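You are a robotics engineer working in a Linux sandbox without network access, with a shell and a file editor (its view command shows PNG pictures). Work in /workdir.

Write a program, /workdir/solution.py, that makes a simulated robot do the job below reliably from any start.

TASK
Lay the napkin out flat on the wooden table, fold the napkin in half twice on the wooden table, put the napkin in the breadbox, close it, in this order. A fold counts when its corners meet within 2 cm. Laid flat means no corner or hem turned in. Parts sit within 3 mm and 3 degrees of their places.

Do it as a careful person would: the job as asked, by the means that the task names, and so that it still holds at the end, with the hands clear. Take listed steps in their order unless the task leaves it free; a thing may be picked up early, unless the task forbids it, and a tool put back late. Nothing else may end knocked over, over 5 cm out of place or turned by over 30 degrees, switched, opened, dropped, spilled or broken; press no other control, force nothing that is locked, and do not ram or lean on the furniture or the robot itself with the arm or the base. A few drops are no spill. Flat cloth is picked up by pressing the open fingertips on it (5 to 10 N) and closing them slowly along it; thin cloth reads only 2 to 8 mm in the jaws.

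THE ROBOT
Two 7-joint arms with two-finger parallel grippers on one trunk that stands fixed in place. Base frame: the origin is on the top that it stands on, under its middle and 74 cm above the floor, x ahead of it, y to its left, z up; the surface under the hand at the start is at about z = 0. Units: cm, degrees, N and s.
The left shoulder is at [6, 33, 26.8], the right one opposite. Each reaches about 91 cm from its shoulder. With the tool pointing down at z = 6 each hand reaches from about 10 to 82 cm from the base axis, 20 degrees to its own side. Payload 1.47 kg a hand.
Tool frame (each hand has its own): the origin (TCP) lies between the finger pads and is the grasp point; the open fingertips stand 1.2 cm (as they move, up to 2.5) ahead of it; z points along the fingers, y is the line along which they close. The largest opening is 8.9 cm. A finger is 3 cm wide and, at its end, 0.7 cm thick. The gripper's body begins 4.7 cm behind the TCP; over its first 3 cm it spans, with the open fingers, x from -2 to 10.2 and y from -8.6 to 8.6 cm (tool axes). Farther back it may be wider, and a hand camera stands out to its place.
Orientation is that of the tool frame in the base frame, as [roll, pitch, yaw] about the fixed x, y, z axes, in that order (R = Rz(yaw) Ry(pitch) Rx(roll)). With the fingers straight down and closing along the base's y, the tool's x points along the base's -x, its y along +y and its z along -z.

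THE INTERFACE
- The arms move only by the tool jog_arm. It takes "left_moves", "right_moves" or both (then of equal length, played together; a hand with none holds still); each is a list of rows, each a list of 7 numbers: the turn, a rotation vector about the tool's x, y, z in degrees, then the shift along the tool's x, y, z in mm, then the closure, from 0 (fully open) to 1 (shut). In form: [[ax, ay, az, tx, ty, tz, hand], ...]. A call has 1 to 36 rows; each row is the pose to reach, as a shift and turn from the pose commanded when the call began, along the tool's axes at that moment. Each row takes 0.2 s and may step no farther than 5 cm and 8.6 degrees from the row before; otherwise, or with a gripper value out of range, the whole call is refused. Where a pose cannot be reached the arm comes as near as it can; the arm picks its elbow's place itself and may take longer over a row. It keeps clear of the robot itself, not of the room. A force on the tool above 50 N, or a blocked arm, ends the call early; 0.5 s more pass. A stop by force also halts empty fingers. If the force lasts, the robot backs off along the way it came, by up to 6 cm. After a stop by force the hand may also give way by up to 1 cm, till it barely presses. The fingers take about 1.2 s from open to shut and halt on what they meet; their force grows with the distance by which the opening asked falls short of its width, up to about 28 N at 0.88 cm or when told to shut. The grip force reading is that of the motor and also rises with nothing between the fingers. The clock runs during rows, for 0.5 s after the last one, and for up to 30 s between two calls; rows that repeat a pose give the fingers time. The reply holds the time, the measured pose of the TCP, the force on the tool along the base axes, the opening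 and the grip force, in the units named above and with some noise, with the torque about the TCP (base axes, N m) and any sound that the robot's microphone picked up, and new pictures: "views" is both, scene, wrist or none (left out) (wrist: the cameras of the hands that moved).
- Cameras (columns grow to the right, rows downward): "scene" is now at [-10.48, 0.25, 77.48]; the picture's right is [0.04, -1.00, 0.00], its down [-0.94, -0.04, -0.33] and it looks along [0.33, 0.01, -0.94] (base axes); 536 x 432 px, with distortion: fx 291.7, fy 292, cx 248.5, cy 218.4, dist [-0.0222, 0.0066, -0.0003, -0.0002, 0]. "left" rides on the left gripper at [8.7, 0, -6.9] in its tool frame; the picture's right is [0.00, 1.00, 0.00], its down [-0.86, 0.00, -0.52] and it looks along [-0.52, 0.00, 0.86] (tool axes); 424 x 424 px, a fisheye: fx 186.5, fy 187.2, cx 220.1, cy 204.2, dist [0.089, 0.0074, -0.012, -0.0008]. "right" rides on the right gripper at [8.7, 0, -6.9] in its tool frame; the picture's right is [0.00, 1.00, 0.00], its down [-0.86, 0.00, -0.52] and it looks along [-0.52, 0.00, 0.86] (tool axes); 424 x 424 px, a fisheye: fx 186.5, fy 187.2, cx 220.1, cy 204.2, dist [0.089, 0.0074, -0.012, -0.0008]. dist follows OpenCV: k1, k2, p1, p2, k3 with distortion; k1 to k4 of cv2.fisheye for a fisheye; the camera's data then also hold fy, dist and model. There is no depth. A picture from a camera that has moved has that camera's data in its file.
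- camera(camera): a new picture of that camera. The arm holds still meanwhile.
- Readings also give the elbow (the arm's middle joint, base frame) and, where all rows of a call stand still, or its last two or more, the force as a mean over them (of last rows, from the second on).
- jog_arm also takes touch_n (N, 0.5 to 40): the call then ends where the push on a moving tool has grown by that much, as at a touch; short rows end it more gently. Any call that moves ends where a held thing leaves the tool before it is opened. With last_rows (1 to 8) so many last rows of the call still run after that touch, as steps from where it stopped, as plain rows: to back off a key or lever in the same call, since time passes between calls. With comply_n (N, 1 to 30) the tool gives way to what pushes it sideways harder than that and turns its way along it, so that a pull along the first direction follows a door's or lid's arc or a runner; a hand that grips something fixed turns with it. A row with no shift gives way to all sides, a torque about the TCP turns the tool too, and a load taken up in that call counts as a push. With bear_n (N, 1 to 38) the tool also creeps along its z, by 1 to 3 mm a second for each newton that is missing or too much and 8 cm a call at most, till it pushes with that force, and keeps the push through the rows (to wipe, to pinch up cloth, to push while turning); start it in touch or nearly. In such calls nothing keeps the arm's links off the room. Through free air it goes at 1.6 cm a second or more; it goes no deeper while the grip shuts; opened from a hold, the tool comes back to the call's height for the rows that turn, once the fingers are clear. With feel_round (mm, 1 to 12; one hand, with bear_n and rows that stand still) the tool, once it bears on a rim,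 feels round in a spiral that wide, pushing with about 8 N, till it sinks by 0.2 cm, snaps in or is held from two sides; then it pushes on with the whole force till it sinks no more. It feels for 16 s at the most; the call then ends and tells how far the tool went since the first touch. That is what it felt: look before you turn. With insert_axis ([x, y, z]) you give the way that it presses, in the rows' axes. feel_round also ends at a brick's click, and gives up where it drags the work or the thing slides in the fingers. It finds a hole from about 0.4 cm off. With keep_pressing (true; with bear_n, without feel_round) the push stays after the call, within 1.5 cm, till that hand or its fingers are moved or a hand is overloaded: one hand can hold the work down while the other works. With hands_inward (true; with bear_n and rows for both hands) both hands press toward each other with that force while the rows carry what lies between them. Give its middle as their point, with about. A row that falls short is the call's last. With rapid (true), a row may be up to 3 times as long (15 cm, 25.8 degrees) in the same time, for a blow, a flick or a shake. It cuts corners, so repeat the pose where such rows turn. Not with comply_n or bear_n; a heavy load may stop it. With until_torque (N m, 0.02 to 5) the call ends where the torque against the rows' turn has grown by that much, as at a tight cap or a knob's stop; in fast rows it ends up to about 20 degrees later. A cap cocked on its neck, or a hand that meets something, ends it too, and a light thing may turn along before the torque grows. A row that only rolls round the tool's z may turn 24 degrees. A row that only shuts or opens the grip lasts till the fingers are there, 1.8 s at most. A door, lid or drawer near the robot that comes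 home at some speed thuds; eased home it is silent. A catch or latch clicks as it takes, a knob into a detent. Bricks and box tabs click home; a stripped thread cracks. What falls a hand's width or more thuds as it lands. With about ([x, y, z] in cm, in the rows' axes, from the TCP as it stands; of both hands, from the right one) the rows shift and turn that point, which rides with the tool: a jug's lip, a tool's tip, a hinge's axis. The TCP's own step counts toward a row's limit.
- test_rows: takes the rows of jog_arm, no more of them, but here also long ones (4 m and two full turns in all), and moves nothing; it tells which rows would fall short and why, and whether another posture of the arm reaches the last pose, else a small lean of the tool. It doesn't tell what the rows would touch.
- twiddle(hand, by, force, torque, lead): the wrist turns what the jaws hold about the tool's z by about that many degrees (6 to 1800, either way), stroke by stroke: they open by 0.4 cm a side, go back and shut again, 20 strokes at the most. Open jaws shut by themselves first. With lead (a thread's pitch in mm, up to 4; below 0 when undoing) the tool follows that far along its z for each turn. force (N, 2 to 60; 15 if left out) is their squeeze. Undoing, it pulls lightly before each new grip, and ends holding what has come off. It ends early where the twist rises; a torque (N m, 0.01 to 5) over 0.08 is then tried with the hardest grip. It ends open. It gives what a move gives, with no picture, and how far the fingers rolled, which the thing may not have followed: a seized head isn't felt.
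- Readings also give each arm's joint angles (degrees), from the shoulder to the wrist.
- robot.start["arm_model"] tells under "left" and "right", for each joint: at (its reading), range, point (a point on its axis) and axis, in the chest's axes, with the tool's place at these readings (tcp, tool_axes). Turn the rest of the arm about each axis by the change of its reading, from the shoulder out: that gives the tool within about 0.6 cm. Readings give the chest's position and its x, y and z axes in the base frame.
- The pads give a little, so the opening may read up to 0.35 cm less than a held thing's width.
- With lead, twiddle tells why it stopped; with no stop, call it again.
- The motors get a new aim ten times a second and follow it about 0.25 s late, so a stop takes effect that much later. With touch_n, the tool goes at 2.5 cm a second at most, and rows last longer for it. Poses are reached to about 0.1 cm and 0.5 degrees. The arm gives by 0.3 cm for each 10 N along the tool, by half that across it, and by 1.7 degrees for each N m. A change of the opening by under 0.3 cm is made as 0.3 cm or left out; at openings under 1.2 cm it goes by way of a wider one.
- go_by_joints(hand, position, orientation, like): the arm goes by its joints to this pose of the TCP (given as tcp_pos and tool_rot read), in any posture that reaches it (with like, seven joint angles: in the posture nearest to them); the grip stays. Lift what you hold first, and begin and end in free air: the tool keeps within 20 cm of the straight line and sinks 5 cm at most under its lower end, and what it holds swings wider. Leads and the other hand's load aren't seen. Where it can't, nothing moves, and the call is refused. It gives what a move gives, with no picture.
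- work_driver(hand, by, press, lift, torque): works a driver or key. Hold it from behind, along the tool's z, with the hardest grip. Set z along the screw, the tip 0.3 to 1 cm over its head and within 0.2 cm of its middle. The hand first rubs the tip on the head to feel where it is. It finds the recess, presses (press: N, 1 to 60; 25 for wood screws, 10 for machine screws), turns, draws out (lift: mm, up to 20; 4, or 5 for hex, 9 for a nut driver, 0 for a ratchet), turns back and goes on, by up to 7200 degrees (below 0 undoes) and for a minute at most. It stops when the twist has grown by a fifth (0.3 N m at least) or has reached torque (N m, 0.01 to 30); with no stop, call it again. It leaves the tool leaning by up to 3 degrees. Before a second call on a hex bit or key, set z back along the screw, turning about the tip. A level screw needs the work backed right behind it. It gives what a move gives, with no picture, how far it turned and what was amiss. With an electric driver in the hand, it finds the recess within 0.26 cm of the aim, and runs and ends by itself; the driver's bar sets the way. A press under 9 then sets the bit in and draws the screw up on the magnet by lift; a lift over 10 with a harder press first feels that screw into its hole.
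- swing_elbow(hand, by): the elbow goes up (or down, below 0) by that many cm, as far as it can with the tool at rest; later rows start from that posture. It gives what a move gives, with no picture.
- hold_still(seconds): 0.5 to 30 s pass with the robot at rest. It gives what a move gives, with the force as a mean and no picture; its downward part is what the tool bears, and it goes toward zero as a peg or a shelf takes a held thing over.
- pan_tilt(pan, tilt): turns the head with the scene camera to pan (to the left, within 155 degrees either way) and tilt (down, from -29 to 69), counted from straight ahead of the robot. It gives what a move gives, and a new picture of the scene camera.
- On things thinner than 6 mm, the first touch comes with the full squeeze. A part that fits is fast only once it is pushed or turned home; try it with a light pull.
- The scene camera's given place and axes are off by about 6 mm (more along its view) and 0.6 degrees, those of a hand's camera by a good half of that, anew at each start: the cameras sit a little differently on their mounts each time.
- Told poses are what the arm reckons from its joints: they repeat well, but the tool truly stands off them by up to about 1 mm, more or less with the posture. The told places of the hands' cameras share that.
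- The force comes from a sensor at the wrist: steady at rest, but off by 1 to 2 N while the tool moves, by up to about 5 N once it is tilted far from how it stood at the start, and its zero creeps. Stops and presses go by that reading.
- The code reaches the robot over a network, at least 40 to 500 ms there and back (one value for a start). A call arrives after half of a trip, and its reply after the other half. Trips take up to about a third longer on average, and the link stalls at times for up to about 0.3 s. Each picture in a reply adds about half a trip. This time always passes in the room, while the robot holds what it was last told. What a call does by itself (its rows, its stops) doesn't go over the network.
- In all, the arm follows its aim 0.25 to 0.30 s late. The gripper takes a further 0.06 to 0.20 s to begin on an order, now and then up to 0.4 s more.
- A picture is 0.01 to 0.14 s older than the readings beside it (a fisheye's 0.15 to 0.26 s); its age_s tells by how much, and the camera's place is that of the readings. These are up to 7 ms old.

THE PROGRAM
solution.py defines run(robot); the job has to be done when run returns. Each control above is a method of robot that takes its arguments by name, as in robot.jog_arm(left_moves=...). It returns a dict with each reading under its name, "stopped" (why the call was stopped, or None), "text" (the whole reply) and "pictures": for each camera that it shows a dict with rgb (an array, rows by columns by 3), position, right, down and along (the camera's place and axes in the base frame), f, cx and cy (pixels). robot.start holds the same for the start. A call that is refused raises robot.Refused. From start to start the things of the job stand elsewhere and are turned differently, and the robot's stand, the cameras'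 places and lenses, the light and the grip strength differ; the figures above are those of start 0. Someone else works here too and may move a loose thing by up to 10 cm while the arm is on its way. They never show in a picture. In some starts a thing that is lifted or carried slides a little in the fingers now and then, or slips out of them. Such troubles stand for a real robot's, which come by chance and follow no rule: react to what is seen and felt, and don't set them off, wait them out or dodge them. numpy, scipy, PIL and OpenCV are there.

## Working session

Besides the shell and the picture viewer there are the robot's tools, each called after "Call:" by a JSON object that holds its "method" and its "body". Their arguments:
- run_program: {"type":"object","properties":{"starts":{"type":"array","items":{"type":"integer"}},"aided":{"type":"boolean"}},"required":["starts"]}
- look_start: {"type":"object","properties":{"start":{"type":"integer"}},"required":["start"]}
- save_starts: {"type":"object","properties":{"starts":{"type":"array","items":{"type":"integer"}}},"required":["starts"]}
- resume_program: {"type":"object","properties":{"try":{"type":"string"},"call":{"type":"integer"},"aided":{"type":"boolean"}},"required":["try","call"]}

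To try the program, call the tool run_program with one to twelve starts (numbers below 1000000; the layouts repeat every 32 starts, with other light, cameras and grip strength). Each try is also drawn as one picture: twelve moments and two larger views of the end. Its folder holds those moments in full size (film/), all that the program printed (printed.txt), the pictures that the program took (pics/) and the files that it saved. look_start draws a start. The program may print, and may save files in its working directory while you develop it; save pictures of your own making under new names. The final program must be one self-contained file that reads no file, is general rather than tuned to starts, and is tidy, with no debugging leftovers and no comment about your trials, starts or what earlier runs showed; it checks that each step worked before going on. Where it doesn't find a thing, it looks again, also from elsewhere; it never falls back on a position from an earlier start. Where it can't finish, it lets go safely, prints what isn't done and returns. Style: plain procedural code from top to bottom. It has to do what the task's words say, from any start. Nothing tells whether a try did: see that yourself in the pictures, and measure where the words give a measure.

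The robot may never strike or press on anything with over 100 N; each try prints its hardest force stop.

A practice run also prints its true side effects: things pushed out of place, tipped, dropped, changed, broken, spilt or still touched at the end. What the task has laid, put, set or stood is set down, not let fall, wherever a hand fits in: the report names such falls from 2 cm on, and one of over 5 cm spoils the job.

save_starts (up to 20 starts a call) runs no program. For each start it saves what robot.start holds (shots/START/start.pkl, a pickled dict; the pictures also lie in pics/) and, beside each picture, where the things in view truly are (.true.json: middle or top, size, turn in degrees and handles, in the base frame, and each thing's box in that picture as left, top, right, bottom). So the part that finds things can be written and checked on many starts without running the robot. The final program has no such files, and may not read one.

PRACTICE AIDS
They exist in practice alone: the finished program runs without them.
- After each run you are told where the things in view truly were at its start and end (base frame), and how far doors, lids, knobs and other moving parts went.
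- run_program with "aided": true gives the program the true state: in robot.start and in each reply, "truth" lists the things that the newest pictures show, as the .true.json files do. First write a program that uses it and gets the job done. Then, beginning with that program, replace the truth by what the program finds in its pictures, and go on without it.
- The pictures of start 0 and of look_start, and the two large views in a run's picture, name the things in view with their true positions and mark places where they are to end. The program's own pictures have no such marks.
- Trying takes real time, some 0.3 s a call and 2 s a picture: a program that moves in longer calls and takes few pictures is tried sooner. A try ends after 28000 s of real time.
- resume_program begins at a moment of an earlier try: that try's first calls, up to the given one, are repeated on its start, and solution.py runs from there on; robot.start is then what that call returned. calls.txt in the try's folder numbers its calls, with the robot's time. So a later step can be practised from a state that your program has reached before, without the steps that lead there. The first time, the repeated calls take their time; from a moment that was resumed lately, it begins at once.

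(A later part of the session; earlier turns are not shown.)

```bash
cd /workdir/dev; cat vis.py vbox.py
```

```text
RES = 0.2
X0, X1, Y0, Y1 = -24.0, 72.0, -50.0, 100.0
GX, GY = np.meshgrid(np.arange(X1, X0, -RES), np.arange(Y1, Y0, -RES), indexing="ij")


def project(pic, pts):
    d = np.asarray(pts, float) - pic["position"]
    x, y, z = d @ pic["right"], d @ pic["down"], d @ pic["along"]
    k = pic["dist"]
    if pic["model"] == "fisheye":
        r = np.hypot(x, y) + 1e-9
        th = np.arctan2(r, z)
        s = th * (1 + k[0] * th**2 + k[1] * th**4 + k[2] * th**6 + k[3] * th**8) / r
        a, b, ok = x * s, y * s, th < 1.06
    else:
        zz = np.maximum(z, 1e-3)
        x, y = x / zz, y / zz
        r2 = np.minimum(x * x + y * y, 4.0)
        s = 1 + k[0] * r2 + k[1] * r2**2 + k[4] * r2**3
        a = x * s + 2 * k[2] * x * y + k[3] * (r2 + 2 * x * x)
        b = y * s + k[2] * (r2 + 2 * y * y) + 2 * k[3] * x * y
        ok = z > 1
    u, v = pic["f"] * a + pic["cx"], pic["fy"] * b + pic["cy"]
    h, w = pic["rgb"].shape[:2]
    return u, v, ok & (u > 1) & (u < w - 2) & (v > 1) & (v < h - 2)


def to_xy(cols_rows):
    p = np.asarray(cols_rows, float)
    return np.stack([X1 - p[..., 1] * RES, Y1 - p[..., 0] * RES], -1)


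def to_px(xy):
    p = np.asarray(xy, float)
    return np.stack([(Y1 - p[..., 1]) / RES, (X1 - p[..., 0]) / RES], -1)


def sample(img, xy):
    p = to_px(xy).astype(np.float32)
    q = p.reshape(-1, 1, 2) if p.ndim != 3 else p
    return cv2.remap(img.astype(np.float32), q[..., 0], q[..., 1], cv2.INTER_LINEAR).reshape(p.shape[:-1])


def disc(cm):
    n = 2 * int(round(cm / RES)) + 1
    return cv2.getStructuringElement(cv2.MORPH_ELLIPSE, (n, n))


def own_hand(pic):
    """Pixels of a hand camera that show its own fingers or housing."""
    g = cv2.GaussianBlur(pic["rgb"].max(2).astype(np.float32), (0, 0), 0.8)
    hide = np.zeros(g.shape, np.uint8)
    if pic["model"] == "fisheye":
        hide[215:] = g[215:] < 0.36 * np.percentile(g[40:300, 100:330], 70)
        hide = cv2.dilate(cv2.morphologyEx(hide, cv2.MORPH_OPEN, np.ones((5, 5), np.uint8)), np.ones((5, 5), np.uint8))
        hide[322:] = 1
    return hide


def top_view(pic, z=0.15):
    u, v, ok = project(pic, np.stack([GX, GY, np.full_like(GX, z)], -1))
    u, v = u.astype(np.float32), v.astype(np.float32)
    ok &= cv2.remap(own_hand(pic), u, v, cv2.INTER_NEAREST) == 0
    src = pic["rgb"].astype(np.float32)
    rgb = cv2.GaussianBlur(cv2.remap(cv2.GaussianBlur(src, (0, 0), 0.5), u, v, cv2.INTER_LINEAR), (0, 0), 0.7)
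    log = np.log(rgb + 2)
    red, yellow = log[..., 0] - log[..., 1], log[..., 1] - log[..., 2]
    on = ok & (GX > -10) & (GX < 52) & (GY > -45) & (GY < 80)
    bright = on & (log[..., 1] > np.percentile(log[..., 1][on], 30))
    wood = bright & (yellow > np.percentile(yellow[bright], 80) - 0.1)
    wood &= red < np.percentile(red[wood], 30) + 0.06
    return {"rgb": rgb, "ok": ok, "red": red - np.median(red[wood]), "yellow": yellow - np.median(yellow[wood]), "light": log[..., 1] - np.median(log[..., 1][wood]), "eye": np.array(pic["position"])}


def cloth_mask(view):
    checks = (view["ok"] & (view["red"] > 0.36) & (view["yellow"] < -0.1 + 0.15 * view["red"])).astype(np.uint8)
    checks = cv2.morphologyEx(checks, cv2.MORPH_OPEN, np.ones((2, 2), np.uint8))
    if checks.sum() < 30:
        return np.zeros_like(checks)
    near = cv2.dilate(checks, disc(3.0)) > 0
    inner = (cv2.dilate(checks, disc(1.0)) > 0) & (cv2.erode(near.astype(np.uint8), disc(3.0)) > 0) | (checks > 0)
    cloth = np.median(view["yellow"][inner])
    wood = (view["ok"] & ~near & (view["yellow"] > cloth + 0.06) & (view["red"] < 0.09)).astype(np.float32)
    level = (cloth + (cv2.GaussianBlur(view["yellow"] * wood, (0, 0), 12)) / (cv2.GaussianBlur(wood, (0, 0), 12) + 1e-3)) / 2
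    mask = (view["ok"] & near & ((view["yellow"] < level) & (GX < S.get("edge", X1) - 0.4) | (checks > 0))).astype(np.uint8)
    mask = cv2.morphologyEx(cv2.morphologyEx(mask, cv2.MORPH_CLOSE, disc(0.4)), cv2.MORPH_OPEN, np.ones((3, 3), np.uint8))
    n, labels = cv2.connectedComponents(mask)
    best = np.argmax(np.bincount(labels[checks > 0], minlength=n)[1:]) + 1
    rim = max(cv2.findContours((labels == best).astype(np.uint8), cv2.RETR_EXTERNAL, cv2.CHAIN_APPROX_NONE)[0], key=len)
    return cv2.drawContours(np.zeros_like(mask), [rim], 0, 1, -1)


def outline(mask):
    """The mask's rim as points 0.2 cm apart, counterclockwise seen from above."""
    rims = cv2.findContours(mask, cv2.RETR_EXTERNAL, cv2.CHAIN_APPROX_NONE)[0]
    if not rims:
        return np.zeros((0, 2))
    p = to_xy(max(rims, key=len)[:, 0])
    if np.sum(p[:, 0] * np.roll(p[:, 1], -1) - p[:, 1] * np.roll(p[:, 0], -1)) < 0:
        p = p[::-1]
    p = (p + np.roll(p, 1, 0) + np.roll(p, -1, 0)) / 3
    p = np.vstack([p, p[:1]])
    s = np.r_[0, np.cumsum(np.linalg.norm(np.diff(p, axis=0), axis=1))]
    t = np.arange(0, s[-1], 0.2)
    return np.stack([np.interp(t, s, p[:, 0]), np.interp(t, s, p[:, 1])], -1)


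CHECK = 2.8


def weave(view, mask, centres, spread=1.5):
    """Direction (modulo 90 degrees) and strength of the check pattern round each centre."""
    off = np.stack(np.meshgrid(*[np.arange(-3.2, 3.3, 0.4)] * 2), -1).reshape(-1, 2)
    pts = centres[:, None] + off
    w = sample(cv2.erode(mask, disc(0.2)), pts) * np.exp(-(off**2).sum(1) / (2 * spread**2))
    val = np.minimum(sample(view["red"], pts), 0.7)
    total = w.sum(1, keepdims=True) + 1e-6
    val = (val - (val * w).sum(1, keepdims=True) / total) * w / total
    turns = np.arange(0, 180, 3.0)
    amp = np.abs(val @ np.exp(2j * np.pi / CHECK * off @ unit(turns)))
    both = np.sqrt(amp[:, :30] * amp[:, 30:]) + (amp[:, :30] + amp[:, 30:]) / 2
    return turns[both.argmax(1)], both.max(1)


def survey(view, mask):
    """The rim with, for each point, its heading, its bend, and whether it runs along the weave as a hem does."""
    o = outline(mask)
    ahead, behind = np.roll(o, -6, 0) - o, o - np.roll(o, 6, 0)
    heading = np.degrees(np.arctan2(*(ahead + behind).T[::-1]))
    ahead, behind = np.roll(o, -12, 0) - np.roll(o, -2, 0), np.roll(o, 2, 0) - np.roll(o, 12, 0)
    bend = wrap(np.degrees(np.arctan2(*ahead.T[::-1]) - np.arctan2(*behind.T[::-1])))
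    grain, strength = weave(view, mask, o + 1.3 * unit(heading + 90).T)
    seen = sample(cv2.erode(view["ok"].astype(np.uint8), disc(0.6)), o) > 0.5
    skew = wrap(heading - grain, 90)
    return {"rim": o, "heading": heading, "bend": bend, "skew": skew, "strength": strength, "seen": seen, "hem": seen & (np.abs(skew) < 17) & (strength > 0.06)}


def hem_from(sv, i, way):
    """Index of the farthest rim point up to which a hem runs from the corner i."""
    n = len(sv["rim"])
    end, misses = i, 0
    for k in range(6, min(190, n // 2)):
        j = (i + way * k) % n
        if sv["hem"][j]:
            end, misses = j, max(0, misses - 1)
        else:
            misses += 1
        if misses > 11 or (k > 12 and abs(sv["bend"][j]) > 50):
            break
    return end


def tips(sv, least=50):
    """Convex points of the rim, each with the two hems that leave it."""
    b, o = sv["bend"], sv["rim"]
    found = []
    for i in np.flatnonzero((b > least) & sv["seen"]):
        if b[i] < np.roll(b, 10 - i)[:21].max():
            continue
        ends = [hem_from(sv, i, way) for way in (1, -1)]
        found.append({"i": i, "at": o[i], "bend": b[i], "ends": ends, "runs": [float(np.linalg.norm(o[j] - o[i])) for j in ends],
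                      "out": angle(o[i] - (o[(i + 12) % len(o)] + o[i - 12]) / 2)})
    return found


SIDE, RIM, PLATE, KNOB = 24.0, 5.0, 1.2, 3.0


def brown_mask(view):
    cloth = cv2.dilate(cloth_mask(view), disc(0.4)) > 0
    brown = view["ok"] & ~cloth & (view["red"] > 0.035) & (view["red"] - 0.2 * view["light"] > 0.13) & (view["light"] < -0.1)
    return brown.astype(np.float32), view["ok"] & ~cloth


def find_square(view, top, near):
    """Best place of a brown square block of this height, as (score, [x, y, yaw]); the view is one of the table's plane."""
    tone = 4 * np.clip(view["red"], 0, 0.3) - 0.5 * np.clip(view["light"], -1.6, 0.3)
    tone[view["yellow"] + view["red"] < -0.2] = 0
    tone[~brown_mask(view)[1]] = np.nan
    eye = view["eye"]
    along = np.linspace(-11, 11, 12)

    def score(centres, yaw):
        total = 0
        for k in range(4):
            n, t = unit(yaw + 90 * k), unit(yaw + 90 * k + 90)
            p = centres[:, None] + n * SIDE / 2 + along[:, None] * t
            z = np.where((eye[:2] - centres) @ n > SIDE / 2, 0, top)[:, None, None]
            p = eye[:2] + (p - eye[:2]) * eye[2] / (eye[2] - z)
            total = total + np.nan_to_num(np.clip(sample(tone, p - 0.7 * n) - sample(tone, p + 0.7 * n), -0.3, 0.6), nan=0.1).mean(1) / 4
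        return total

    best = (0.0, np.r_[near[:2], 0.0])
    for reach, step, turns in ((12, 1.0, np.arange(-45, 45, 5.0)), (1, 0.2, np.arange(-4, 4.1, 1))):
        grid = best[1][:2] + np.stack(np.meshgrid(*[np.arange(-reach, reach + 0.01, step)] * 2), -1).reshape(-1, 2)
        for yaw in best[1][2] + turns:
            s = score(grid, yaw)
            if s.max() > best[0]:
                best = (float(s.max()), np.r_[grid[s.argmax()], wrap(yaw, 90)])
    return best


def find_knob(view, near=None, reach=14):
    """The grey spot with brown wood all round it, as (score, place)."""
    def ring(img, inner, outer):
        kernel = disc(outer).astype(np.float32)
        if inner:
            m = int(round((outer - inner) / RES))
            kernel[m:-m, m:-m] -= disc(inner)
        return cv2.filter2D(img.astype(np.float32), -1, kernel / kernel.sum())
    brown, seen = brown_mask(view)
    grey = np.where(view["ok"], np.clip(-(view["red"] + 0.5 * view["yellow"]) * 5 + 0.2, 0, 1), 0)
    around = ring(brown, 2.6, 6.0) / (ring(view["ok"], 2.6, 6.0) + 0.05)
    score = ring(grey, 0, 1.6) * np.clip((around - 0.45) / 0.3, 0, 1)
    if near is not None:
        score = score * (np.hypot(GX - near[0], GY - near[1]) < reach)
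    i = np.unravel_index(score.argmax(), score.shape)
    w = grey * (np.hypot(GX - GX[i], GY - GY[i]) < 2.4) + 1e-12
    return float(score[i]), np.array([(GX * w).sum(), (GY * w).sum()]) / w.sum()


def far_edge(view, y0, y1):
    """Where the table ends between these two y, or None."""
    cols = (GY[0] > y0) & (GY[0] < y1)
    bare = view["ok"] & (cloth_mask(view) == 0)
    step = 0
    for level in (view["light"], 2 * view["yellow"]):
        level = np.where(bare, level, np.nan)[:, cols]
        step = step + np.nan_to_num(np.minimum(np.abs(np.roll(level, -4, 0) - np.roll(level, 4, 0)), 0.6)).mean(1) * (GX[:, 0] > 40)
    w = np.maximum(step - 0.6 * step.max(), 0) * (np.abs(GX[:, 0] - GX[step.argmax(), 0]) < 2)
    return float(w @ GX[:, 0] / w.sum()) if step.max() > 0.15 else None


def fit_square(pic, centre, yaw, z):
    """Fits a square's top to its edges in the picture: x, y, yaw, height and the slopes along x and y, or None."""
    logs = np.log(cv2.GaussianBlur(pic["rgb"].astype(np.float32), (0, 0), 0.7) + 2)
    tone = 3 * (logs[..., 0] - logs[..., 1]) - logs[..., 1]
    tone[cv2.dilate(own_hand(pic), np.ones((3, 3), np.uint8)) > 0] = np.nan
    eye = np.array(pic["position"])
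    fit = np.array([*centre, yaw, z, 0.0, 0.0])
    for reach in (2.4, 1.2, 0.8, 0.8):
        d = np.linspace(-reach, reach, 49)
        rows, gaps, sides = [], [], []
        for k in range(4):
            n, t = unit(fit[2] + 90 * k), unit(fit[2] + 90 * k + 90)
            for s in np.linspace(-10.5, 10.5, 22):
                p = n * (SIDE / 2 + d[:, None, None]) + t * (s + np.linspace(-0.4, 0.4, 5)[:, None])
                u, v, ok = project(pic, np.dstack([p + fit[:2], fit[3] + p @ np.radians(fit[4:])]))
                line = np.where(ok, cv2.remap(tone, u.astype(np.float32), v.astype(np.float32), cv2.INTER_LINEAR), np.nan).mean(1)
                lo, hi = np.flatnonzero(np.r_[True, np.isnan(line[:24])])[-1], 24 + np.flatnonzero(np.r_[np.isnan(line[24:]), True])[0]
                if lo > 19 or hi < 30:
                    continue
                rise = line[lo:hi] - line[hi - 3:hi].mean()
                inside = np.flatnonzero(rise > 0.45)
                if len(inside) < 3 or inside[-1] > len(rise) - 5:
                    continue
                j = inside[-1] + np.argmax(rise[inside[-1]:] < 0.3)
                edge = np.interp(0.3, rise[[j, j - 1]], d[lo:hi][[j, j - 1]])
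                p = n * SIDE / 2 + t * s
                lever = n @ (p + fit[:2] - eye[:2]) / (eye[2] - fit[3])
                weight = 1 / (1 + max(lever, 0.5) ** 2)
                rows.append(weight * np.array([*n, -np.radians(s), lever, *(lever * np.radians(p))]))
                gaps.append(weight * edge)
                sides.append(k)
        if np.sum(np.bincount(sides, minlength=4) >= 5) < 3:
            return None
        rows, gaps, w = np.array(rows), np.array(gaps), np.ones(len(gaps))
        prior = np.diag([0, 0, 0, 0.05, 0.015, 0.015]) * (reach / 0.8) ** 2
        for _ in range(6):
            step = np.linalg.lstsq(np.vstack([rows * w[:, None], prior]), np.r_[gaps * w, prior @ (np.r_[fit[:3], z, 0, 0] - fit)], rcond=None)[0]
            miss = np.abs(gaps - rows @ step)
            w = 1 / np.sqrt(1 + (miss / (2 * np.median(miss) + 0.005)) ** 2)
        fit = fit + step
    return fit if np.median(miss) < 0.05 else None


def mount_error(pic):
    """How far a hand camera truly sits from its told place (right, down, along), from the outlines of its own open fingertips."""
    edges = [((x, 4.44, 1.2), (0, -0.7, 0.7)) for x in np.linspace(-1.1, 1.0, 8)]
    edges += [((1.5, y, 1.2), (0.7, 0, 0.7)) for y in np.linspace(4.65, 4.95, 8)]
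    edges += [((1.5, 5.14, z), (0.4, 0.9, 0)) for z in np.linspace(0.2, 0.9, 8)]
    at, out = (np.vstack([a, a * [1, -1, 1]]) for a in np.array(edges).transpose(1, 0, 2))
    tool = np.array([[0, 1, 0], [-0.856, 0, -0.517], [-0.517, 0, 0.856]])
    lens = {**pic, "position": np.zeros(3), "right": np.eye(3)[0], "down": np.eye(3)[1], "along": np.eye(3)[2]}
    grey = np.minimum(pic["rgb"].max(2), np.percentile(pic["rgb"].max(2)[230:270, 180:260], 30)).astype(np.float32)
    best = np.zeros(3)
    for reach, gap, blur in ((1.4, 0.2, 1.5), (0.3, 0.1, 1.0), (0.08, 0.1, 1.0)):
        img = cv2.GaussianBlur(grey, (0, 0), blur)
        grid = best + np.stack(np.meshgrid(*[np.linspace(-reach, reach, 15)] * 3), -1).reshape(-1, 3)
        score = 0
        for side in (1, -1):
            u, v, _ = project(lens, (at + side * gap * out - [8.7, 0, -6.9]) @ tool.T - grid[:, None])
            score = score + side * cv2.remap(img, u.astype(np.float32), v.astype(np.float32), cv2.INTER_LINEAR).mean(1)
        best = grid[score.argmax()]
    return best - MOUNT_BIAS, score.max() / grey.max()


MOUNT_BIAS = np.array([0.02, -0.19, 0.42])


def corrected(pic, error):
    return {**pic, "position": np.array(pic["position"]) + error @ np.array([pic["right"], pic["down"], pic["along"]])}
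```

```bash
cd /workdir/dev; head -c 29000 main.py
```

```text
CLOTH, NEAR = 33.6, 23.0
TAIL, RIDGE = 1.2, 3.7
BITE = TAIL + RIDGE


SIDES = (("left", 1), ("right", -1))


class Trouble(Exception):
    pass


def at(q, z):
    return np.r_[q[:2], z, q[3:]]


def off(q, xy, dz=0.0):
    return q + np.r_[xy, dz, 0, 0, 0]


def width(h):
    return S["last"][h + "_grip_width"]


def picture(h, tag):
    pic = corrected(note(S["robot"].camera(camera=h))["pictures"][h], S["mount"][h])
    keep(pic, tag)
    return pic


def go(h, pose, grip=None):
    """Through free air to the pose; by the joints if the elbow has wandered or the turn is long."""
    joints = S["last"][h + "_joint angles"]
    if abs(joints[2]) > 40 or abs(joints[4]) > 50 or abs(twist(h, pose, pose[3]) - twist(h, S[h], S[h][3])) > 150:
        swing(h, pose)
    grips = None if grip is None else {h: grip}
    if move({h: [pose, pose]}, 4.5, 8.3, curved=True, grips=grips)["stopped"] or np.linalg.norm(S[h][:3] - pose[:3]) > 1.5:
        swing(h, pose)
        if np.linalg.norm(S[h][:3] - pose[:3]) > 1.5:
            raise Trouble(f"the {h} hand can't get to {pose[:3].round()}")
        move({h: pose}, grips=grips)


def rise(z=14):
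    """Lifts the low hands; the right one first comes out from under the left arm."""
    if S["right"][1] > 26:
        move({"right": at(off(S["right"], [3, 22 - S["right"][1]]), max(S["right"][2], 8))})
    low = {h: at(S[h], z) for h in HANDS if S[h][2] < z - 3}
    if low:
        move(low)


def park_right():
    pose = P([32, S["box"][1] - 4], 20, -45)
    if np.abs(S["right"] - pose).max() > 1.5:
        go("right", pose, 0)


def zone():
    """The free stretch of table between the box and the lid."""
    half = lambda q: SIDE / 2 * np.abs(unit(q[2])).sum()
    return S["box"][1] + half(S["box"]), S["lid"][1] - half(S["lid"])


def update_things(view):
    for name, top in (("box", RIM), ("lid", PLATE)):
        if np.linalg.norm(view["eye"][:2] - S[name][:2]) < 48:
            score, place = find_square(view, top, S[name])
            if score > 0.27:
                if np.linalg.norm(place[:2] - S[name][:2]) > 2:
                    log("   MOVED", name, S[name].round(1), place.round(1), round(score, 2))
                S[name] = place


def look(tag, xy=None, z=27, cam=0):
    rise()
    park_right()
    go("left", P([37, zone()[0] + 20] if xy is None else xy, z, cam), 0)
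    view = top_view(picture("left", tag), 0.4)
    show(tag); nap()
    return view


def survey_table():
    S["mount"] = {}
    move({"left": shifted("left", dz=0.2), "right": P([36, -16], 28, 150)}, grips={"left": 0, "right": 0})
    swing("right", P([34, -26], 24, -20))
    swing("left", P([40, 2], 30, 0))
    for h in HANDS:
        pic = snap(h, "mount")
        error, quality = mount_error(pic)
        log("mount", h, error.round(2), round(quality, 2))
        S["mount"][h] = error if quality > 0.25 else np.zeros(3)
    for y in (2, 50, 25, 65, -15):
        go("left", P([40, y], 30, 0))
        view = top_view(picture("left", "zone"), 0)
        for near in ([40, y - 16], [40, y + 6]):
            place = find_square(view, 3, find_square(view, 3, near)[1])[1]
            name = "lid" if find_knob(view, place, 7)[0] > 0.3 else "box"
            score, place = find_square(view, PLATE if name == "lid" else RIM, place)
            log("  square", name, round(score, 2), place.round(1))
            if score > 0.35 and name not in S:
                S[name] = place
        if "edge" not in S and "box" in S and far_edge(view, S["box"][1] + 17, S["box"][1] + 42):
            S["edge"] = far_edge(view, S["box"][1] + 17, S["box"][1] + 42) - 0.8
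        if cloth_mask(view).any():
            S["seen"] = outline(cloth_mask(view)).mean(0)
        if all(k in S for k in ("box", "lid", "edge")):
            log("  table", S["box"], S["lid"], S["edge"]); lid_truth()
            return True
    return False


def over(xy):
    """Where the left hand best looks down on a place from."""
    out = np.asarray(xy) - BASE["left"]
    if xy[1] > 42 and xy[0] < 28:
        return BASE["left"] + unit(min(angle(out), 85) - 5) * max(31, np.linalg.norm(out)), 22, min(angle(out), 85) + 65
    return np.array([np.clip(xy[0], 36, 45), max(xy[1], -20)]), 27, 0


def find_napkin(tag):
    """The rim of the napkin, from a view that shows as much of it as can be had."""
    best = None
    for place in (S.pop("seen", None), None, np.array([12.0, 58.0]), np.array([34.0, -10.0]), np.array([40.0, 55.0])):
        for _ in range(2):
            view = look(tag, *(() if place is None else over(place)))
            update_things(view)
            mask = cloth_mask(view)
            if mask.sum() * RES**2 < 25:
                break
            rim = survey(view, mask)
            if best is None or rim["seen"].mean() > best["seen"].mean():
                best = rim
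            if rim["seen"].mean() > 0.93:
                return rim
            place = (rim["rim"].min(0) + rim["rim"].max(0)) / 2
        if best is not None:
            return best
    raise Trouble("the napkin is not in sight")


def surface(xy):
    """Height of what lies under a fingertip here, or None where a finger can't press."""
    for name, inner, top in (("box", SIDE / 2 - 3, 0.6), ("lid", SIDE / 2 + 1, PLATE)):
        d = np.abs(np.array([unit(S[name][2]), unit(S[name][2] + 90)]) @ (xy - S[name][:2])).max()
        if d < inner:
            return None if name == "lid" and d < 5 else top
        if name == "box" and d < SIDE / 2 + 2:
            return None
    return None if xy[0] > S["edge"] + 0.3 else 0.0


def can_pinch(h, tip, out):
    xy = tip - BITE * unit(out)
    heights = [surface(xy), surface(tip - unit(out) * TAIL)]
    clear = np.linalg.norm(xy) > 14 and (np.linalg.norm(xy - BASE["right"]) > 20 if h == "left" else xy[1] < 27)
    return None not in heights and heights[0] == heights[1] and 19.5 < np.linalg.norm(xy - BASE[h]) < 73 and clear


def hold(h, xy, z, cam):
    """Like air, within the wrist's range; a hand leans away from its own base when close to it, the right one also from the left arm."""
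    roll = twist(h, S[h], S[h][3]) + wrap(twist(h, xy, cam) - twist(h, S[h], S[h][3]))
    out = xy - BASE[h]
    pose = air(h, xy, z, angle(out) + np.clip(roll, -166, 166))
    pose[4:] += unit(angle(out)) * 2.4 * max(0, NEAR - np.hypot(np.linalg.norm(out), z - 3))
    if h == "right" and xy[0] < 36:
        pose[5] = min(pose[5], -np.clip(xy[1] - 26, 0, 10))
    return pose


def reach_down(spots, opening, rolls=None):
    """Brings each hand just over its spot, given with its camera's bearing; it leans only so that both fingertips stay level."""
    poses, close = {}, len(spots) == 2 and np.linalg.norm(spots["left"][0] - spots["right"][0]) < 16
    for h, (xy, cam) in spots.items():
        out = xy - BASE[h]
        lean = air(h, xy, 3, cam)[4:] + out / np.linalg.norm(out) * 2.4 * max(0, NEAR - np.linalg.norm(out))
        share = lean @ unit(cam) / (np.linalg.norm(lean) + 1e-9)
        poses[h] = P(xy, (surface(xy) or 0) + 3.2, cam, unit(cam) * (np.linalg.norm(lean) * share / max(share**2, 0.4) + 8 * (close and h == "left")) + (rolls[h] if rolls else 0))
    if len(spots) == 2 or "left" in spots:
        rise(11)
    for h in HANDS:
        if h in poses:
            go(h, at(poses[h], 11), closure(opening))
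    move({h: at(q, 7.5) for h, q in poses.items()})
    move(poses, 1.0, touch_n=10)
    if any(np.linalg.norm(S[h][:3] - q[:3]) > 1.2 for h, q in poses.items()):
        show("short", *poses)
        raise Trouble("a hand could not get down to the napkin")


def press(hands, force, half):
    """Presses the fingertips down, half apart from the middle, and rolls each hand until both of its fingers bear."""
    rest, roll = S["last"], dict.fromkeys(hands, 0.0)
    for rows in (6, 3, 3):
        r = play({h: [S[h] + np.r_[0, 0, 0, 0, roll[h] * unit(S[h][3] + 90)]] * rows for h in hands}, bear_n=force)
        for h in hands:
            f, m = (np.subtract(r[h + key], rest[h + key]) for key in ("_force", "_moment"))
            share = (100 * np.array([-m[1], m[0]]) - 2.3 * f[:2]) @ unit(S[h][3] + 90) / max(f[2], 3) / half
            roll[h] = -0.6 * np.clip(share, -1, 1)
            log("     press", h, f.round(1), "share", round(share, 2), "z", S[h][2].round(2))
        if max(map(abs, roll.values())) < 0.25:
            break


def pinch(tips, ridge=RIDGE, tail=TAIL, force=8, step=0.0):
    """tips: for each hand, a tip of the cloth, the bearing in which it points, and the bearing of the hand's camera. The outer finger presses on the tip and draws it to the inner one."""
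    reach_down({h: (xy - unit(out) * (tail + ridge / 2), cam) for h, (xy, out, cam) in tips.items()}, ridge, {h: unit(tips[h][1]) * np.degrees(step / ridge) for h in tips})
    press(tips, force, ridge / 2 + 0.35)
    widths = list(np.linspace(ridge, 0, 9)[1:]) + [0]
    play({h: [off(S[h], -unit(tips[h][1]) * (ridge - w) * 0.45) for w in widths] for h in tips}, grips={h: [closure(w) for w in widths] for h in tips}, bear_n=force)
    show("pinch", *tips)
    S["out"].update({h: tips[h][1] - S[h][3] for h in tips})
    if any(width(h) < 0.1 for h in tips):
        nap()
        raise Trouble("a pinch came up empty")


def outward(h):
    """The bearing of the tip that this hand holds."""
    return S[h][3] + S["out"][h]


def peek(tag, hands=HANDS):
    if S.get("peek"):
        for h in hands:
            picture(h, tag + h[0])
        t = nap()
        if t:
            k = np.array(t["own_corners"])
            for h in HANDS:
                if S["grip"][h] > 0.97:
                    d = np.linalg.norm(k - (S[h][:3] + 2.5 * rotation(S[h])[:, 2]), axis=1)
                    log("     tail", tag, h, "corner", d.argmin(), np.sort(d)[:2].round(1), "width", width(h))


def carry(goals, step=4.0, **kw):
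    r = move(goals, step, **kw)
    if (r["stopped"] and "touch_n" not in kw) or any(width(h) < 0.05 for h in goals):
        show("lost", *goals)
        raise Trouble("the napkin was lost or a hand was stopped")


def let_go(hands, opening=3.0):
    play({h: [S[h]] for h in hands}, grips={h: closure(opening) for h in hands})


def unpinch(hands, opening=RIDGE + 1.2, force=4):
    """The pinch in reverse: presses the fingertips down and draws the ridge flat."""
    play({h: [S[h]] * 5 for h in hands}, bear_n=force)
    widths = [0] + list(np.linspace(0, opening, 9)[1:]) + [opening]
    play({h: [off(S[h], unit(outward(h)) * w * 0.47) for w in widths] for h in hands}, grips={h: [closure(w) for w in widths] for h in hands}, bear_n=force)
    show("unpinched", *hands)
    move({h: shifted(h, dz=9) for h in hands}, step=2.5)


def stroke(outs):
    """Pins the cloth with one finger and strokes it flat with the other."""
    widths = [0.4] * 5 + list(np.linspace(0.4, 6.4, 8)[1:]) + [6.4]
    play({h: [off(S[h], unit(outs[h]) * (w - 0.4) * 0.5) for w in widths] for h in outs}, grips={h: [closure(w) for w in widths] for h in outs}, bear_n=3)
    move({h: shifted(h, dz=5) for h in outs}, step=2.5)
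    if S.get("peek"):
        picture("right", "s"); picture("left", "s"); nap()


def recover():
    """Sets down whatever is still held and opens the hands."""
    held = [h for h in HANDS if S["grip"][h] > 0.97 and width(h) > 0.1]
    if any(S[h][2] > 7 for h in held):
        h = held[0]
        let_go([other for other in HANDS if other != h])
        if h == "left":
            move({"right": shifted("right", dy=-8, dz=max(0, 14 - S["right"][2]))})
            park_right()
            draw_in()
        else:
            move({"left": shifted("left", dy=8, dz=max(0, 14 - S["left"][2]))})
            go("left", P([42, zone()[0] + 52], 24, 0))
            y, cam = zone()[0] + 14, S[h][3]
            move({h: [air(h, [S["edge"] + dx, y], z, cam) for dx, z in ((-14, 42), (3, 38), (3, 26), (-8, 15), (-36, 4.5))]})
    elif held and max(S[h][2] for h in held) < 3.6:
        unpinch(held)
    let_go(HANDS)


def cam_for(h, tip, out):
    """The camera's bearing for a pinch: the one that keeps it ahead of the hands in the carry, if the wrist allows."""
    cam = out - 90 * dict(SIDES)[h]
    return cam if abs(twist(h, tip, cam)) < 150 else cam + 180


def lift(z):
    """The left hand's way up with what it holds, clear of its own shoulder."""
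    q = S["left"]
    out = q[:2] - BASE["left"]
    return [at(q, min(q[2] + 10, z)), air("left", BASE["left"] + unit(angle(out)) * np.clip(np.linalg.norm(out), 34, 45), z, q[3])]


def draw_in():
    """Hangs what the left hand holds over the table's far edge and draws it in, so that its lowest corner comes to lie free."""
    h, y0 = "left", zone()[0]
    start, end = np.array([S["edge"] + 4, y0 + 36]), np.array([S["edge"] - 37, y0 + 5.5])
    carry({h: lift(47) + [air(h, start, 45, 10)]}, 4.5, curved=True)
    carry({h: [air(h, start + (end - start) * t, z, 10 - 50 * t) for t, z in ((0, 28), (0.25, 17), (0.6, 9), (1, 4.5))]}, 4)
    S["used"] = S["used"][:1] + [end]


def drape(tip, out):
    pinch({"left": (tip, out, cam_for("left", tip, out))}, 4.6); peek("p", ["left"])
    S["used"] = [tip]
    draw_in()
    let_go(["left"])


def abreast(mid, z, line, gap, cams):
    """Both hands on a line of this bearing from the right one to the left one."""
    return {h: hold(h, mid + side * unit(line) * gap / 2, z, cams[h]) + np.r_[0, 0, 0, 0, unit(cams[h]) * 9 * (gap < 16 and h == "left")] for h, side in (("left", 1), ("right", -1))}


def together(*stages):
    return {h: [s[h] for s in stages] for h in HANDS}


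def span():
    """The middle between the hands, the bearing from the right one to the left one, and their distance."""
    d = S["left"][:2] - S["right"][:2]
    return S["right"][:2] + d / 2, angle(d), np.linalg.norm(d)


def middle():
    """Where the napkin is laid out: along the far edge, with all its corners in reach."""
    return np.array([S["edge"] - 17.8, max(zone()[0] + 20, min(33, 33 - 1.6 * (S["edge"] - 54.3)))])


def spread(side, skews, widest=0.0):
    """Hangs the napkin between the hands, draws it taut up to the widest gap, and lays it out: toward the far edge (side 1) or from over it (side -1). skews: the bearings of the held tips from the held edge's outer side."""
    mid, line, gap = span()
    turns = {h: wrap(90 - 90 * side + side * s * skews[h] - outward(h)) for h, s in SIDES}
    cams = {h: S[h][3] for h in HANDS}
    stage = lambda xy, z, t, slack=0.4: abreast(np.array(xy), z, line + (90 - line) * t, gap - slack, {h: cams[h] + turns[h] * t for h in HANDS})
    centre = middle()
    centre[1] = max(centre[1], zone()[0] + 5 + max(gap, widest) / 2)
    first = mid + 10 * side * unit(line + 90)
    first[0] = np.clip(first[0], 28, 46)
    high = np.array([S["edge"] - (24 if side > 0 else 12), centre[1]])
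    carry(together(stage(mid, 7, 0), stage(first, 23, 0.5), stage(high, 35, 1)), 3)
    if widest > gap + 1:
        r = move(stage(high, 35, 1, gap - widest), 0.25, touch_n=2.5)
        log("   stretch", round(gap, 1), "to", round(span()[2], 1), "of", round(widest, 1), bool(r["stopped"])); show("taut", *HANDS)
        gap = span()[2] - 0.6 * bool(r["stopped"])
    end = centre + [side * (CLOTH / 2 - BITE * unit(np.mean(list(skews.values())))[0]), max(0, 13 - gap / 2)]
    end[0] = max(end[0], 22)
    hang = np.array([max(21.5, end[0] - 32) if side > 0 else S["edge"] + 3, end[1]])
    carry(together(stage(hang, 36, 1), stage(hang, 36, 1)), 3)
    show("hang", *HANDS); nap()
    path = ((0, 34.5), (0.08, 32.5), (0.22, 29.5), (0.53, 20), (0.84, 9)) if side > 0 else ((0, 25), (0.22, 17), (0.7, 8))
    carry(together(*[stage(hang + (end - hang) * t, z, 1) for t, z in path], stage(end - [side * 1.3, 0], 5, 1, 0.2), stage(end, 3.4, 1, 0), stage(end, 3.4, 1, 0)), 3)
    show("down", *HANDS); peek("d", ["left"])
    unpinch(HANDS)


def corner_near(rim, guess, out, span=7.0):
    """Where the two edges that leave a corner meet, or None if they aren't seen."""
    normals, levels = [], []
    for side in (1, -1):
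        t, n = unit(out + 180 + 45 * side), unit(out - 45 * side)
        s, d = (rim - guess) @ t, (rim - guess) @ n
        near = (s > 2.5) & (s < span) & (np.abs(d) < np.minimum(s - 0.5, 3.5))
        if near.sum() < 10:
            return None
        normals.append(n)
        levels.append(guess @ n + np.median(d[near]))
    return np.linalg.solve(normals, levels)


def rectangle(rim):
    """The corners of a roughly oblong rim by their bearings, its yaw, its four sides, and how far each corner's tip falls short."""
    if len(rim) < 100:
        raise Trouble("the napkin is not in sight")
    box = cv2.boxPoints(cv2.minAreaRect(rim.astype(np.float32))).astype(float)
    yaw = wrap(angle(box[1] - box[0]), 90)
    corners, short = {}, {}
    for out in (45, 135, -135, -45):
        c = box[np.argmax(box @ unit(out + yaw))]
        for _ in range(2):
            better = corner_near(rim, c, out + yaw, 9)
            c = c if better is None else better
        corners[out], short[out] = c, c @ unit(out + yaw) - (rim @ unit(out + yaw)).max()
    c = np.array(list(corners.values()))
    sides = np.linalg.norm(c - np.roll(c, -1, 0), axis=1)
    area = cv2.contourArea(rim.astype(np.float32))
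    dent = max(cv2.pointPolygonTest(c.astype(np.float32), tuple(map(float, p)), True) for p in rim[::3])
    log("   rect", {k: v.round(1).tolist() for k, v in corners.items()}, "yaw", round(yaw), "sides", sides.round(1), "short", np.round(list(short.values()), 1), "area", round(area), "dent", round(dent, 1))
    return {"corners": corners, "yaw": yaw, "sides": sides, "short": short, "area": area, "dent": dent}


def lies_open(r):
    return r["sides"].min() > CLOTH - 0.9 and r["area"] > 0.975 * CLOTH**2


def lies_well(r):
    """Whether the hands can get at it for the first fold."""
    return abs(r["yaw"]) < 20 and all(can_pinch(h, r["corners"][45 * s], 45 * s + r["yaw"]) for h, s in SIDES)


def assign(a, b):
    """The ways in which the two hands can take these two tips, each with the side to which the edge from a to b then faces."""
    for (right, left), side in (((a, b), 1), ((b, a), -1)):
        line = angle(left[0] - right[0])
        if -20 < line < 160 and can_pinch("right", *right) and can_pinch("left", *left):
            yield {"right": right, "left": left}, side, abs(line - 90)


def best_hem(sv):
    """The best hem on the rim that the two hands can take: its score, their tips with the bearings for the pinches, the side to which it faces, and its length."""
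    o, n = sv["rim"], len(sv["rim"])
    ends = tips(sv, 35)
    best = (0, None, 0, 0)
    for a in ends:
        for b in ends:
            i, j = a["i"], b["i"]
            run = np.arange(i, i + (j - i) % n) % n
            length, chord = 0.2 * len(run), np.linalg.norm(o[j] - o[i])
            if not 23 < chord < 35.5 or length > min(chord / 0.86, 38):
                continue
            share = sv["hem"][run[10:-10]].mean()
            score, grips = share - 0.04 * abs(chord - 33), []
            for t, way in ((a, 1), (b, -1)):
                along = angle(o[(t["i"] + 40 * way) % n] - o[(t["i"] + 8 * way) % n])
                diagonal = along + 180 + way * 45
                tip = corner_near(o, t["at"] + 0.5 * unit(diagonal), diagonal)
                short = 2.0 if tip is None else (tip - t["at"]) @ unit(diagonal)
                square = abs(short - 0.5) < 0.6 and t["bend"] < 105
                score += min(t["runs"][way > 0], 8) / 60 - 0.1 * np.clip(short - 0.8, 0, 1.5)
                grips.append((tip, along + 180 + way * (90 - S["skew"])) if square else (t["at"] - 0.3 * unit(t["out"]), t["out"]))
            log("   hem?", o[i].round(1), o[j].round(1), round(chord, 1), round(share, 2), round(score, 2))
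            for pair, side, turn in assign(*grips):
                merit = score - 0.0007 * turn - 0.1 * (side == S.get("side"))
                if share > 0.6 and merit > best[0]:
                    best = (merit, pair, side, chord)
    return best


def long_way(sv):
    """The two ends of a napkin that lies drawn out along its diagonal, one of them a little way along a hem, so that the two flaps between them are unlike."""
    o, n = sv["rim"], len(sv["rim"])
    far = np.linalg.norm(o[::3, None] - o[::3], axis=2)
    if far.max() < 36:
        return None
    ends = [3 * i for i in np.unravel_index(far.argmax(), far.shape)]
    options = []
    for i, j in (ends, ends[::-1]):
        for way in (1, -1):
            run = min((hem_from(sv, j, way) - j) * way % n, 45)
            k = (j + way * run) % n
            axis = angle(o[k] - o[i])
            out = axis if run < 25 else axis + wrap(sv["heading"][(k - 8 * way) % n] - 90 - axis) * 0.7
            for pair, _, _ in assign((o[i] + 0.3 * unit(axis), axis + 180), (o[k] - 0.3 * unit(out), out)):
                options.append((run + 15 * (np.linalg.norm(o[j] - S["used"][-1]) > 15), pair))
    return max(options, key=lambda t: t[0])[1] if options else None


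def best_tip(sv):
    """The place to hang the napkin from, a free corner if there is one, and its bearing."""
    o = sv["rim"]
    centre = o.mean(0)
    options = [(t["at"], t["out"], min(t["bend"], 90) / 10 + np.minimum(t["runs"], 7).sum()) for t in tips(sv, 40)]
    options += [(o[i], sv["heading"][i] - 90, -10) for i in range(0, len(o), 10)]
    options += [(p + unit(out) * BITE, out, -30) for p in (centre + o[::20]) / 2 for out in (0, 90)]
    merit = lambda t: t[2] + 0.5 * np.linalg.norm(t[0] - centre) + (1.5 if centre[0] < 24 else 0) * (t[0][0] - centre[0]) - 2 * max(0, 22 - np.linalg.norm(t[0] - BITE * unit(t[1]) - BASE["left"])) - 12 * sum(np.linalg.norm(t[0] - q) < 8 for q in S["used"])
    options = [t for t in options if can_pinch("left", t[0], t[1])]
    if not options:
        raise Trouble("no part of the napkin can be reached")
    return max(options, key=merit)[:2]


def press_out(r, curled):
    """Strokes pleated corners of the open napkin flat."""
    picks = {"right": next((c for c in (-135, -45) if c in curled), None), "left": next((c for c in (45, 135) if c in curled), None)}
    outs = {h: c + r["yaw"] for h, c in picks.items() if c is not None}
    spots = {h: r["corners"][picks[h]] - unit(outs[h]) * (r["short"][picks[h]] + 3.6) for h in outs}
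    reach_down({h: (spots[h], cam_for(h, spots[h], outs[h])) for h in outs}, 0.4)
    stroke(outs)


def take(pair):
    pinch({h: (*grip, cam_for(h, *grip)) for h, grip in pair.items()}); peek("p", ["left"])


def lay_flat():
    """Works the napkin open until it lies flat, and gives its rectangle."""
    last, before = None, 0
    while S["rounds"] > 0 and time.time() - S["t0"] < S["real"]:
        S["rounds"] -= 1
        try:
            if zone()[1] < middle()[1] + 20 and (last or zone()[1] - zone()[0] < 46):
                push_lid_aside()
            sv = find_napkin("u%02d" % (ROUNDS - S["rounds"]))
            r = rectangle(sv["rim"])
            curled = [out for out, short in r["short"].items() if short > 1.15]
            if lies_open(r) and lies_well(r) and not curled and r["dent"] < 1.2:
                return r
            merit, hem, side, chord = best_hem(sv)
            ends = long_way(sv) if last == "drape" else None
            if lies_open(r) and lies_well(r) and curled and last != "press":
                log("-> press", curled)
                last = "press"
                press_out(r, curled)
            elif hem and r["area"] > 340 and (last or r["area"] > 450) and merit > (0.62 if ends else 0.5) and (last != "spread" or r["area"] > min(before + 40, 950)):
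                log("-> spread", round(merit, 2), side, hem)
                last, before, S["side"] = "spread", r["area"], side
                take(hem)
                spread(side, dict.fromkeys(HANDS, S["skew"]), (chord < 32) * (CLOTH - 2 * BITE * unit(S["skew"])[1]))
            elif ends:
                log("-> long way", ends)
                last, S["side"] = "long", 0
                take(ends)
                spread(-1, dict.fromkeys(HANDS, 90), min(span()[2] + 5, 38))
            else:
                tip, out = best_tip(sv)
                log("-> drape", tip.round(1), round(out))
                last = "drape"
                drape(tip, out)
        except Trouble as e:
            log("   TROUBLE:", e)
            before = 0
            try:
                recover()
            except Trouble:
                let_go(HANDS)
    raise Trouble("the napkin would not lie flat")


def find_again(tag, targets, outs):
    """The corners near these places, as the hands' cameras see them now."""
    found = {}
    for h in HANDS:
        view = top_view(picture(h, tag + "m"), 0.3)
        rim = outline(cloth_mask(view))
        if len(rim):
            rim = rim[sample(cv2.erode(view["ok"].astype(np.uint8), disc(0.4)), rim) > 0.5]
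        found[h] = corner_near(rim, targets[h], outs[h], 6.5)
        for _ in range(2):
            found[h] = None if found[h] is None else corner_near(rim, found[h], outs[h], 6.5)
        log("   target", h, targets[h].round(1), None if found[h] is None else found[h].round(1))
    moved = [found[h] - targets[h] for h in HANDS if found[h] is not None]
    nap()
    return {h: targets[h] + (np.mean(moved, 0) if moved else 0) if found[h] is None else found[h] for h in HANDS}


def take_side(r, way, skew, inward=0.0, **kw):
    """Pinches the two corners on the side that faces this way, each askew by so much."""
    side = -1 if way == 180 else 1
    tips = {}
    for h, s in SIDES:
        corner, out = wrap(way + 45 * s * side), way + s * side * skew + r["yaw"]
        tip = r["corners"][corner] - unit(corner + r["yaw"]) * max(0, r["short"][corner] - 0.6) - s * inward * unit(r["yaw"] + 90)
        tips[h] = (tip, out, out - 90 * s if skew > 40 else out + 90 * s * side)
    pinch(tips, **kw)


def fold(tag, way, hem, inset=BITE - 0.2):
    """Hangs the napkin from the side that the hands hold, lays its lower half down backwards from the place hem, and brings the upper half forward onto it."""
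    (mid, line, gap), ahead = span(), unit(way)
    cams = {h: S[h][3] for h in HANDS}
    outs = {h: outward(h) + wrap(way + 90 - line) for h in HANDS}
    stage = lambda xy, z, to: abreast(xy, z, to, gap - 0.2, {h: cams[h] + wrap(to - line) for h in HANDS})
    lay = lambda back, z: stage(hem - back * ahead, z, way + 90)
    behind = unit(line + 90)
    carry(together(stage(mid + 2 * behind, 10, line), stage(mid + 8 * behind, 26, line), stage((mid + hem) / 2 + 4 * behind, 36, (line + way + 90) / 2), lay(-4, 36), lay(-4, 36), lay(-4, 36)), 2.5)
    show("hang", *HANDS); peek(tag + "h")
    carry(together(*[lay(*p) for p in ((-3.5, 34), (-1.5, 32), (2, 30.3), (8, 28), (15, 21.3), (21.5, 14.5), (21.5, 14.5))]), 2)
    show("back", *HANDS)
    corners = {h: way + 45 * s for h, s in SIDES}
    targets = find_again(tag, {h: hem + unit(way + 90) * (s * gap / 2 + inset * unit(outs[h] - way)[1]) for h, s in SIDES}, corners)

    def end(back, z):
        p = {h: targets[h] - unit(outs[h]) * inset for h in HANDS}
        to = angle(p["left"] - p["right"])
        return stage((p["left"] + p["right"]) / 2 + unit(to + 90) * back, z, to)

    carry(together(end(12, 15), end(5, 9), end(5, 9)), 2)
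    targets = find_again(tag, targets, corners)
    carry(together(end(1, 5.2), end(0, 3.6), end(0, 3.6)), 2)
    show("down", *HANDS); peek(tag + "d")


def folded(tag, xy, z):
    return rectangle(outline(cloth_mask(look(tag, xy, z))))


def fold_once(r):
    take_side(r, 0, S["skew"]); peek("Ap")
    hem = np.array([S["edge"] - 20.5, zone()[0] + 6])
    fold("A", -90, hem)
    unpinch(HANDS)
    return folded("Aend", hem + [3, 8], 22)


def fold_again(r):
    ridge, tail, inset = ((3.6, -0.5, 1.4), (3.2, 0.8, 2.6))[S["mode2"]]
    take_side(r, 0, 10, 1.2, ridge=ridge, tail=tail, step=0.2 * (tail < 0)); peek("Bp")
    hem = np.array([S["edge"] - 5.5, zone()[0] + 16])
    fold("B", 0, hem, inset)
    let_go(HANDS, 2.5); peek("Bo")
    move({h: shifted(h, dz=9) for h in HANDS}, 2.5)
    return folded("Bend", hem - [12, 0], 18)


def stow(r):
    """Takes the folded napkin by the middle of its last fold and draws it into the box over the far rim."""
    h, box, ahead = "right", S["box"][:2], unit(S["box"][2])
    tip, out = (r["corners"][135] + r["corners"][-135]) / 2, 180 + r["yaw"]
    move({"left": P([40, zone()[0] + 40], 22, 0)})
    pinch({h: (tip, out, out + 90)}, 4.4, -0.6, step=0.4); peek("Cp", [h])
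    q, cam = S[h], S["box"][2] - 90
    carry({h: [off(q, [1, 0], 5), off(q, [7, 0], 14), off(q, [10, -3], 20), air(h, box + 14.5 * ahead, 23, cam)]}, 2.5); peek("Ch", [h])
    carry({h: [air(h, box + s * ahead, z, cam) for s, z in ((14.5, 19), (12, 15), (6, 11.5), (-1, 7.5), (-6, 4.4), (-6, 4.4))]}, 2)
    show("down", h); peek("Cd", [h])
    let_go([h], 3.5)
    move({h: shifted(h, dz=12)}, 2.5)
    go(h, P([36, box[1] - 24], 24, -45), 0)
    go("left", P(box - [4, 0], 19, 0), 0)
    pic = picture("left", "stowed"); na
```

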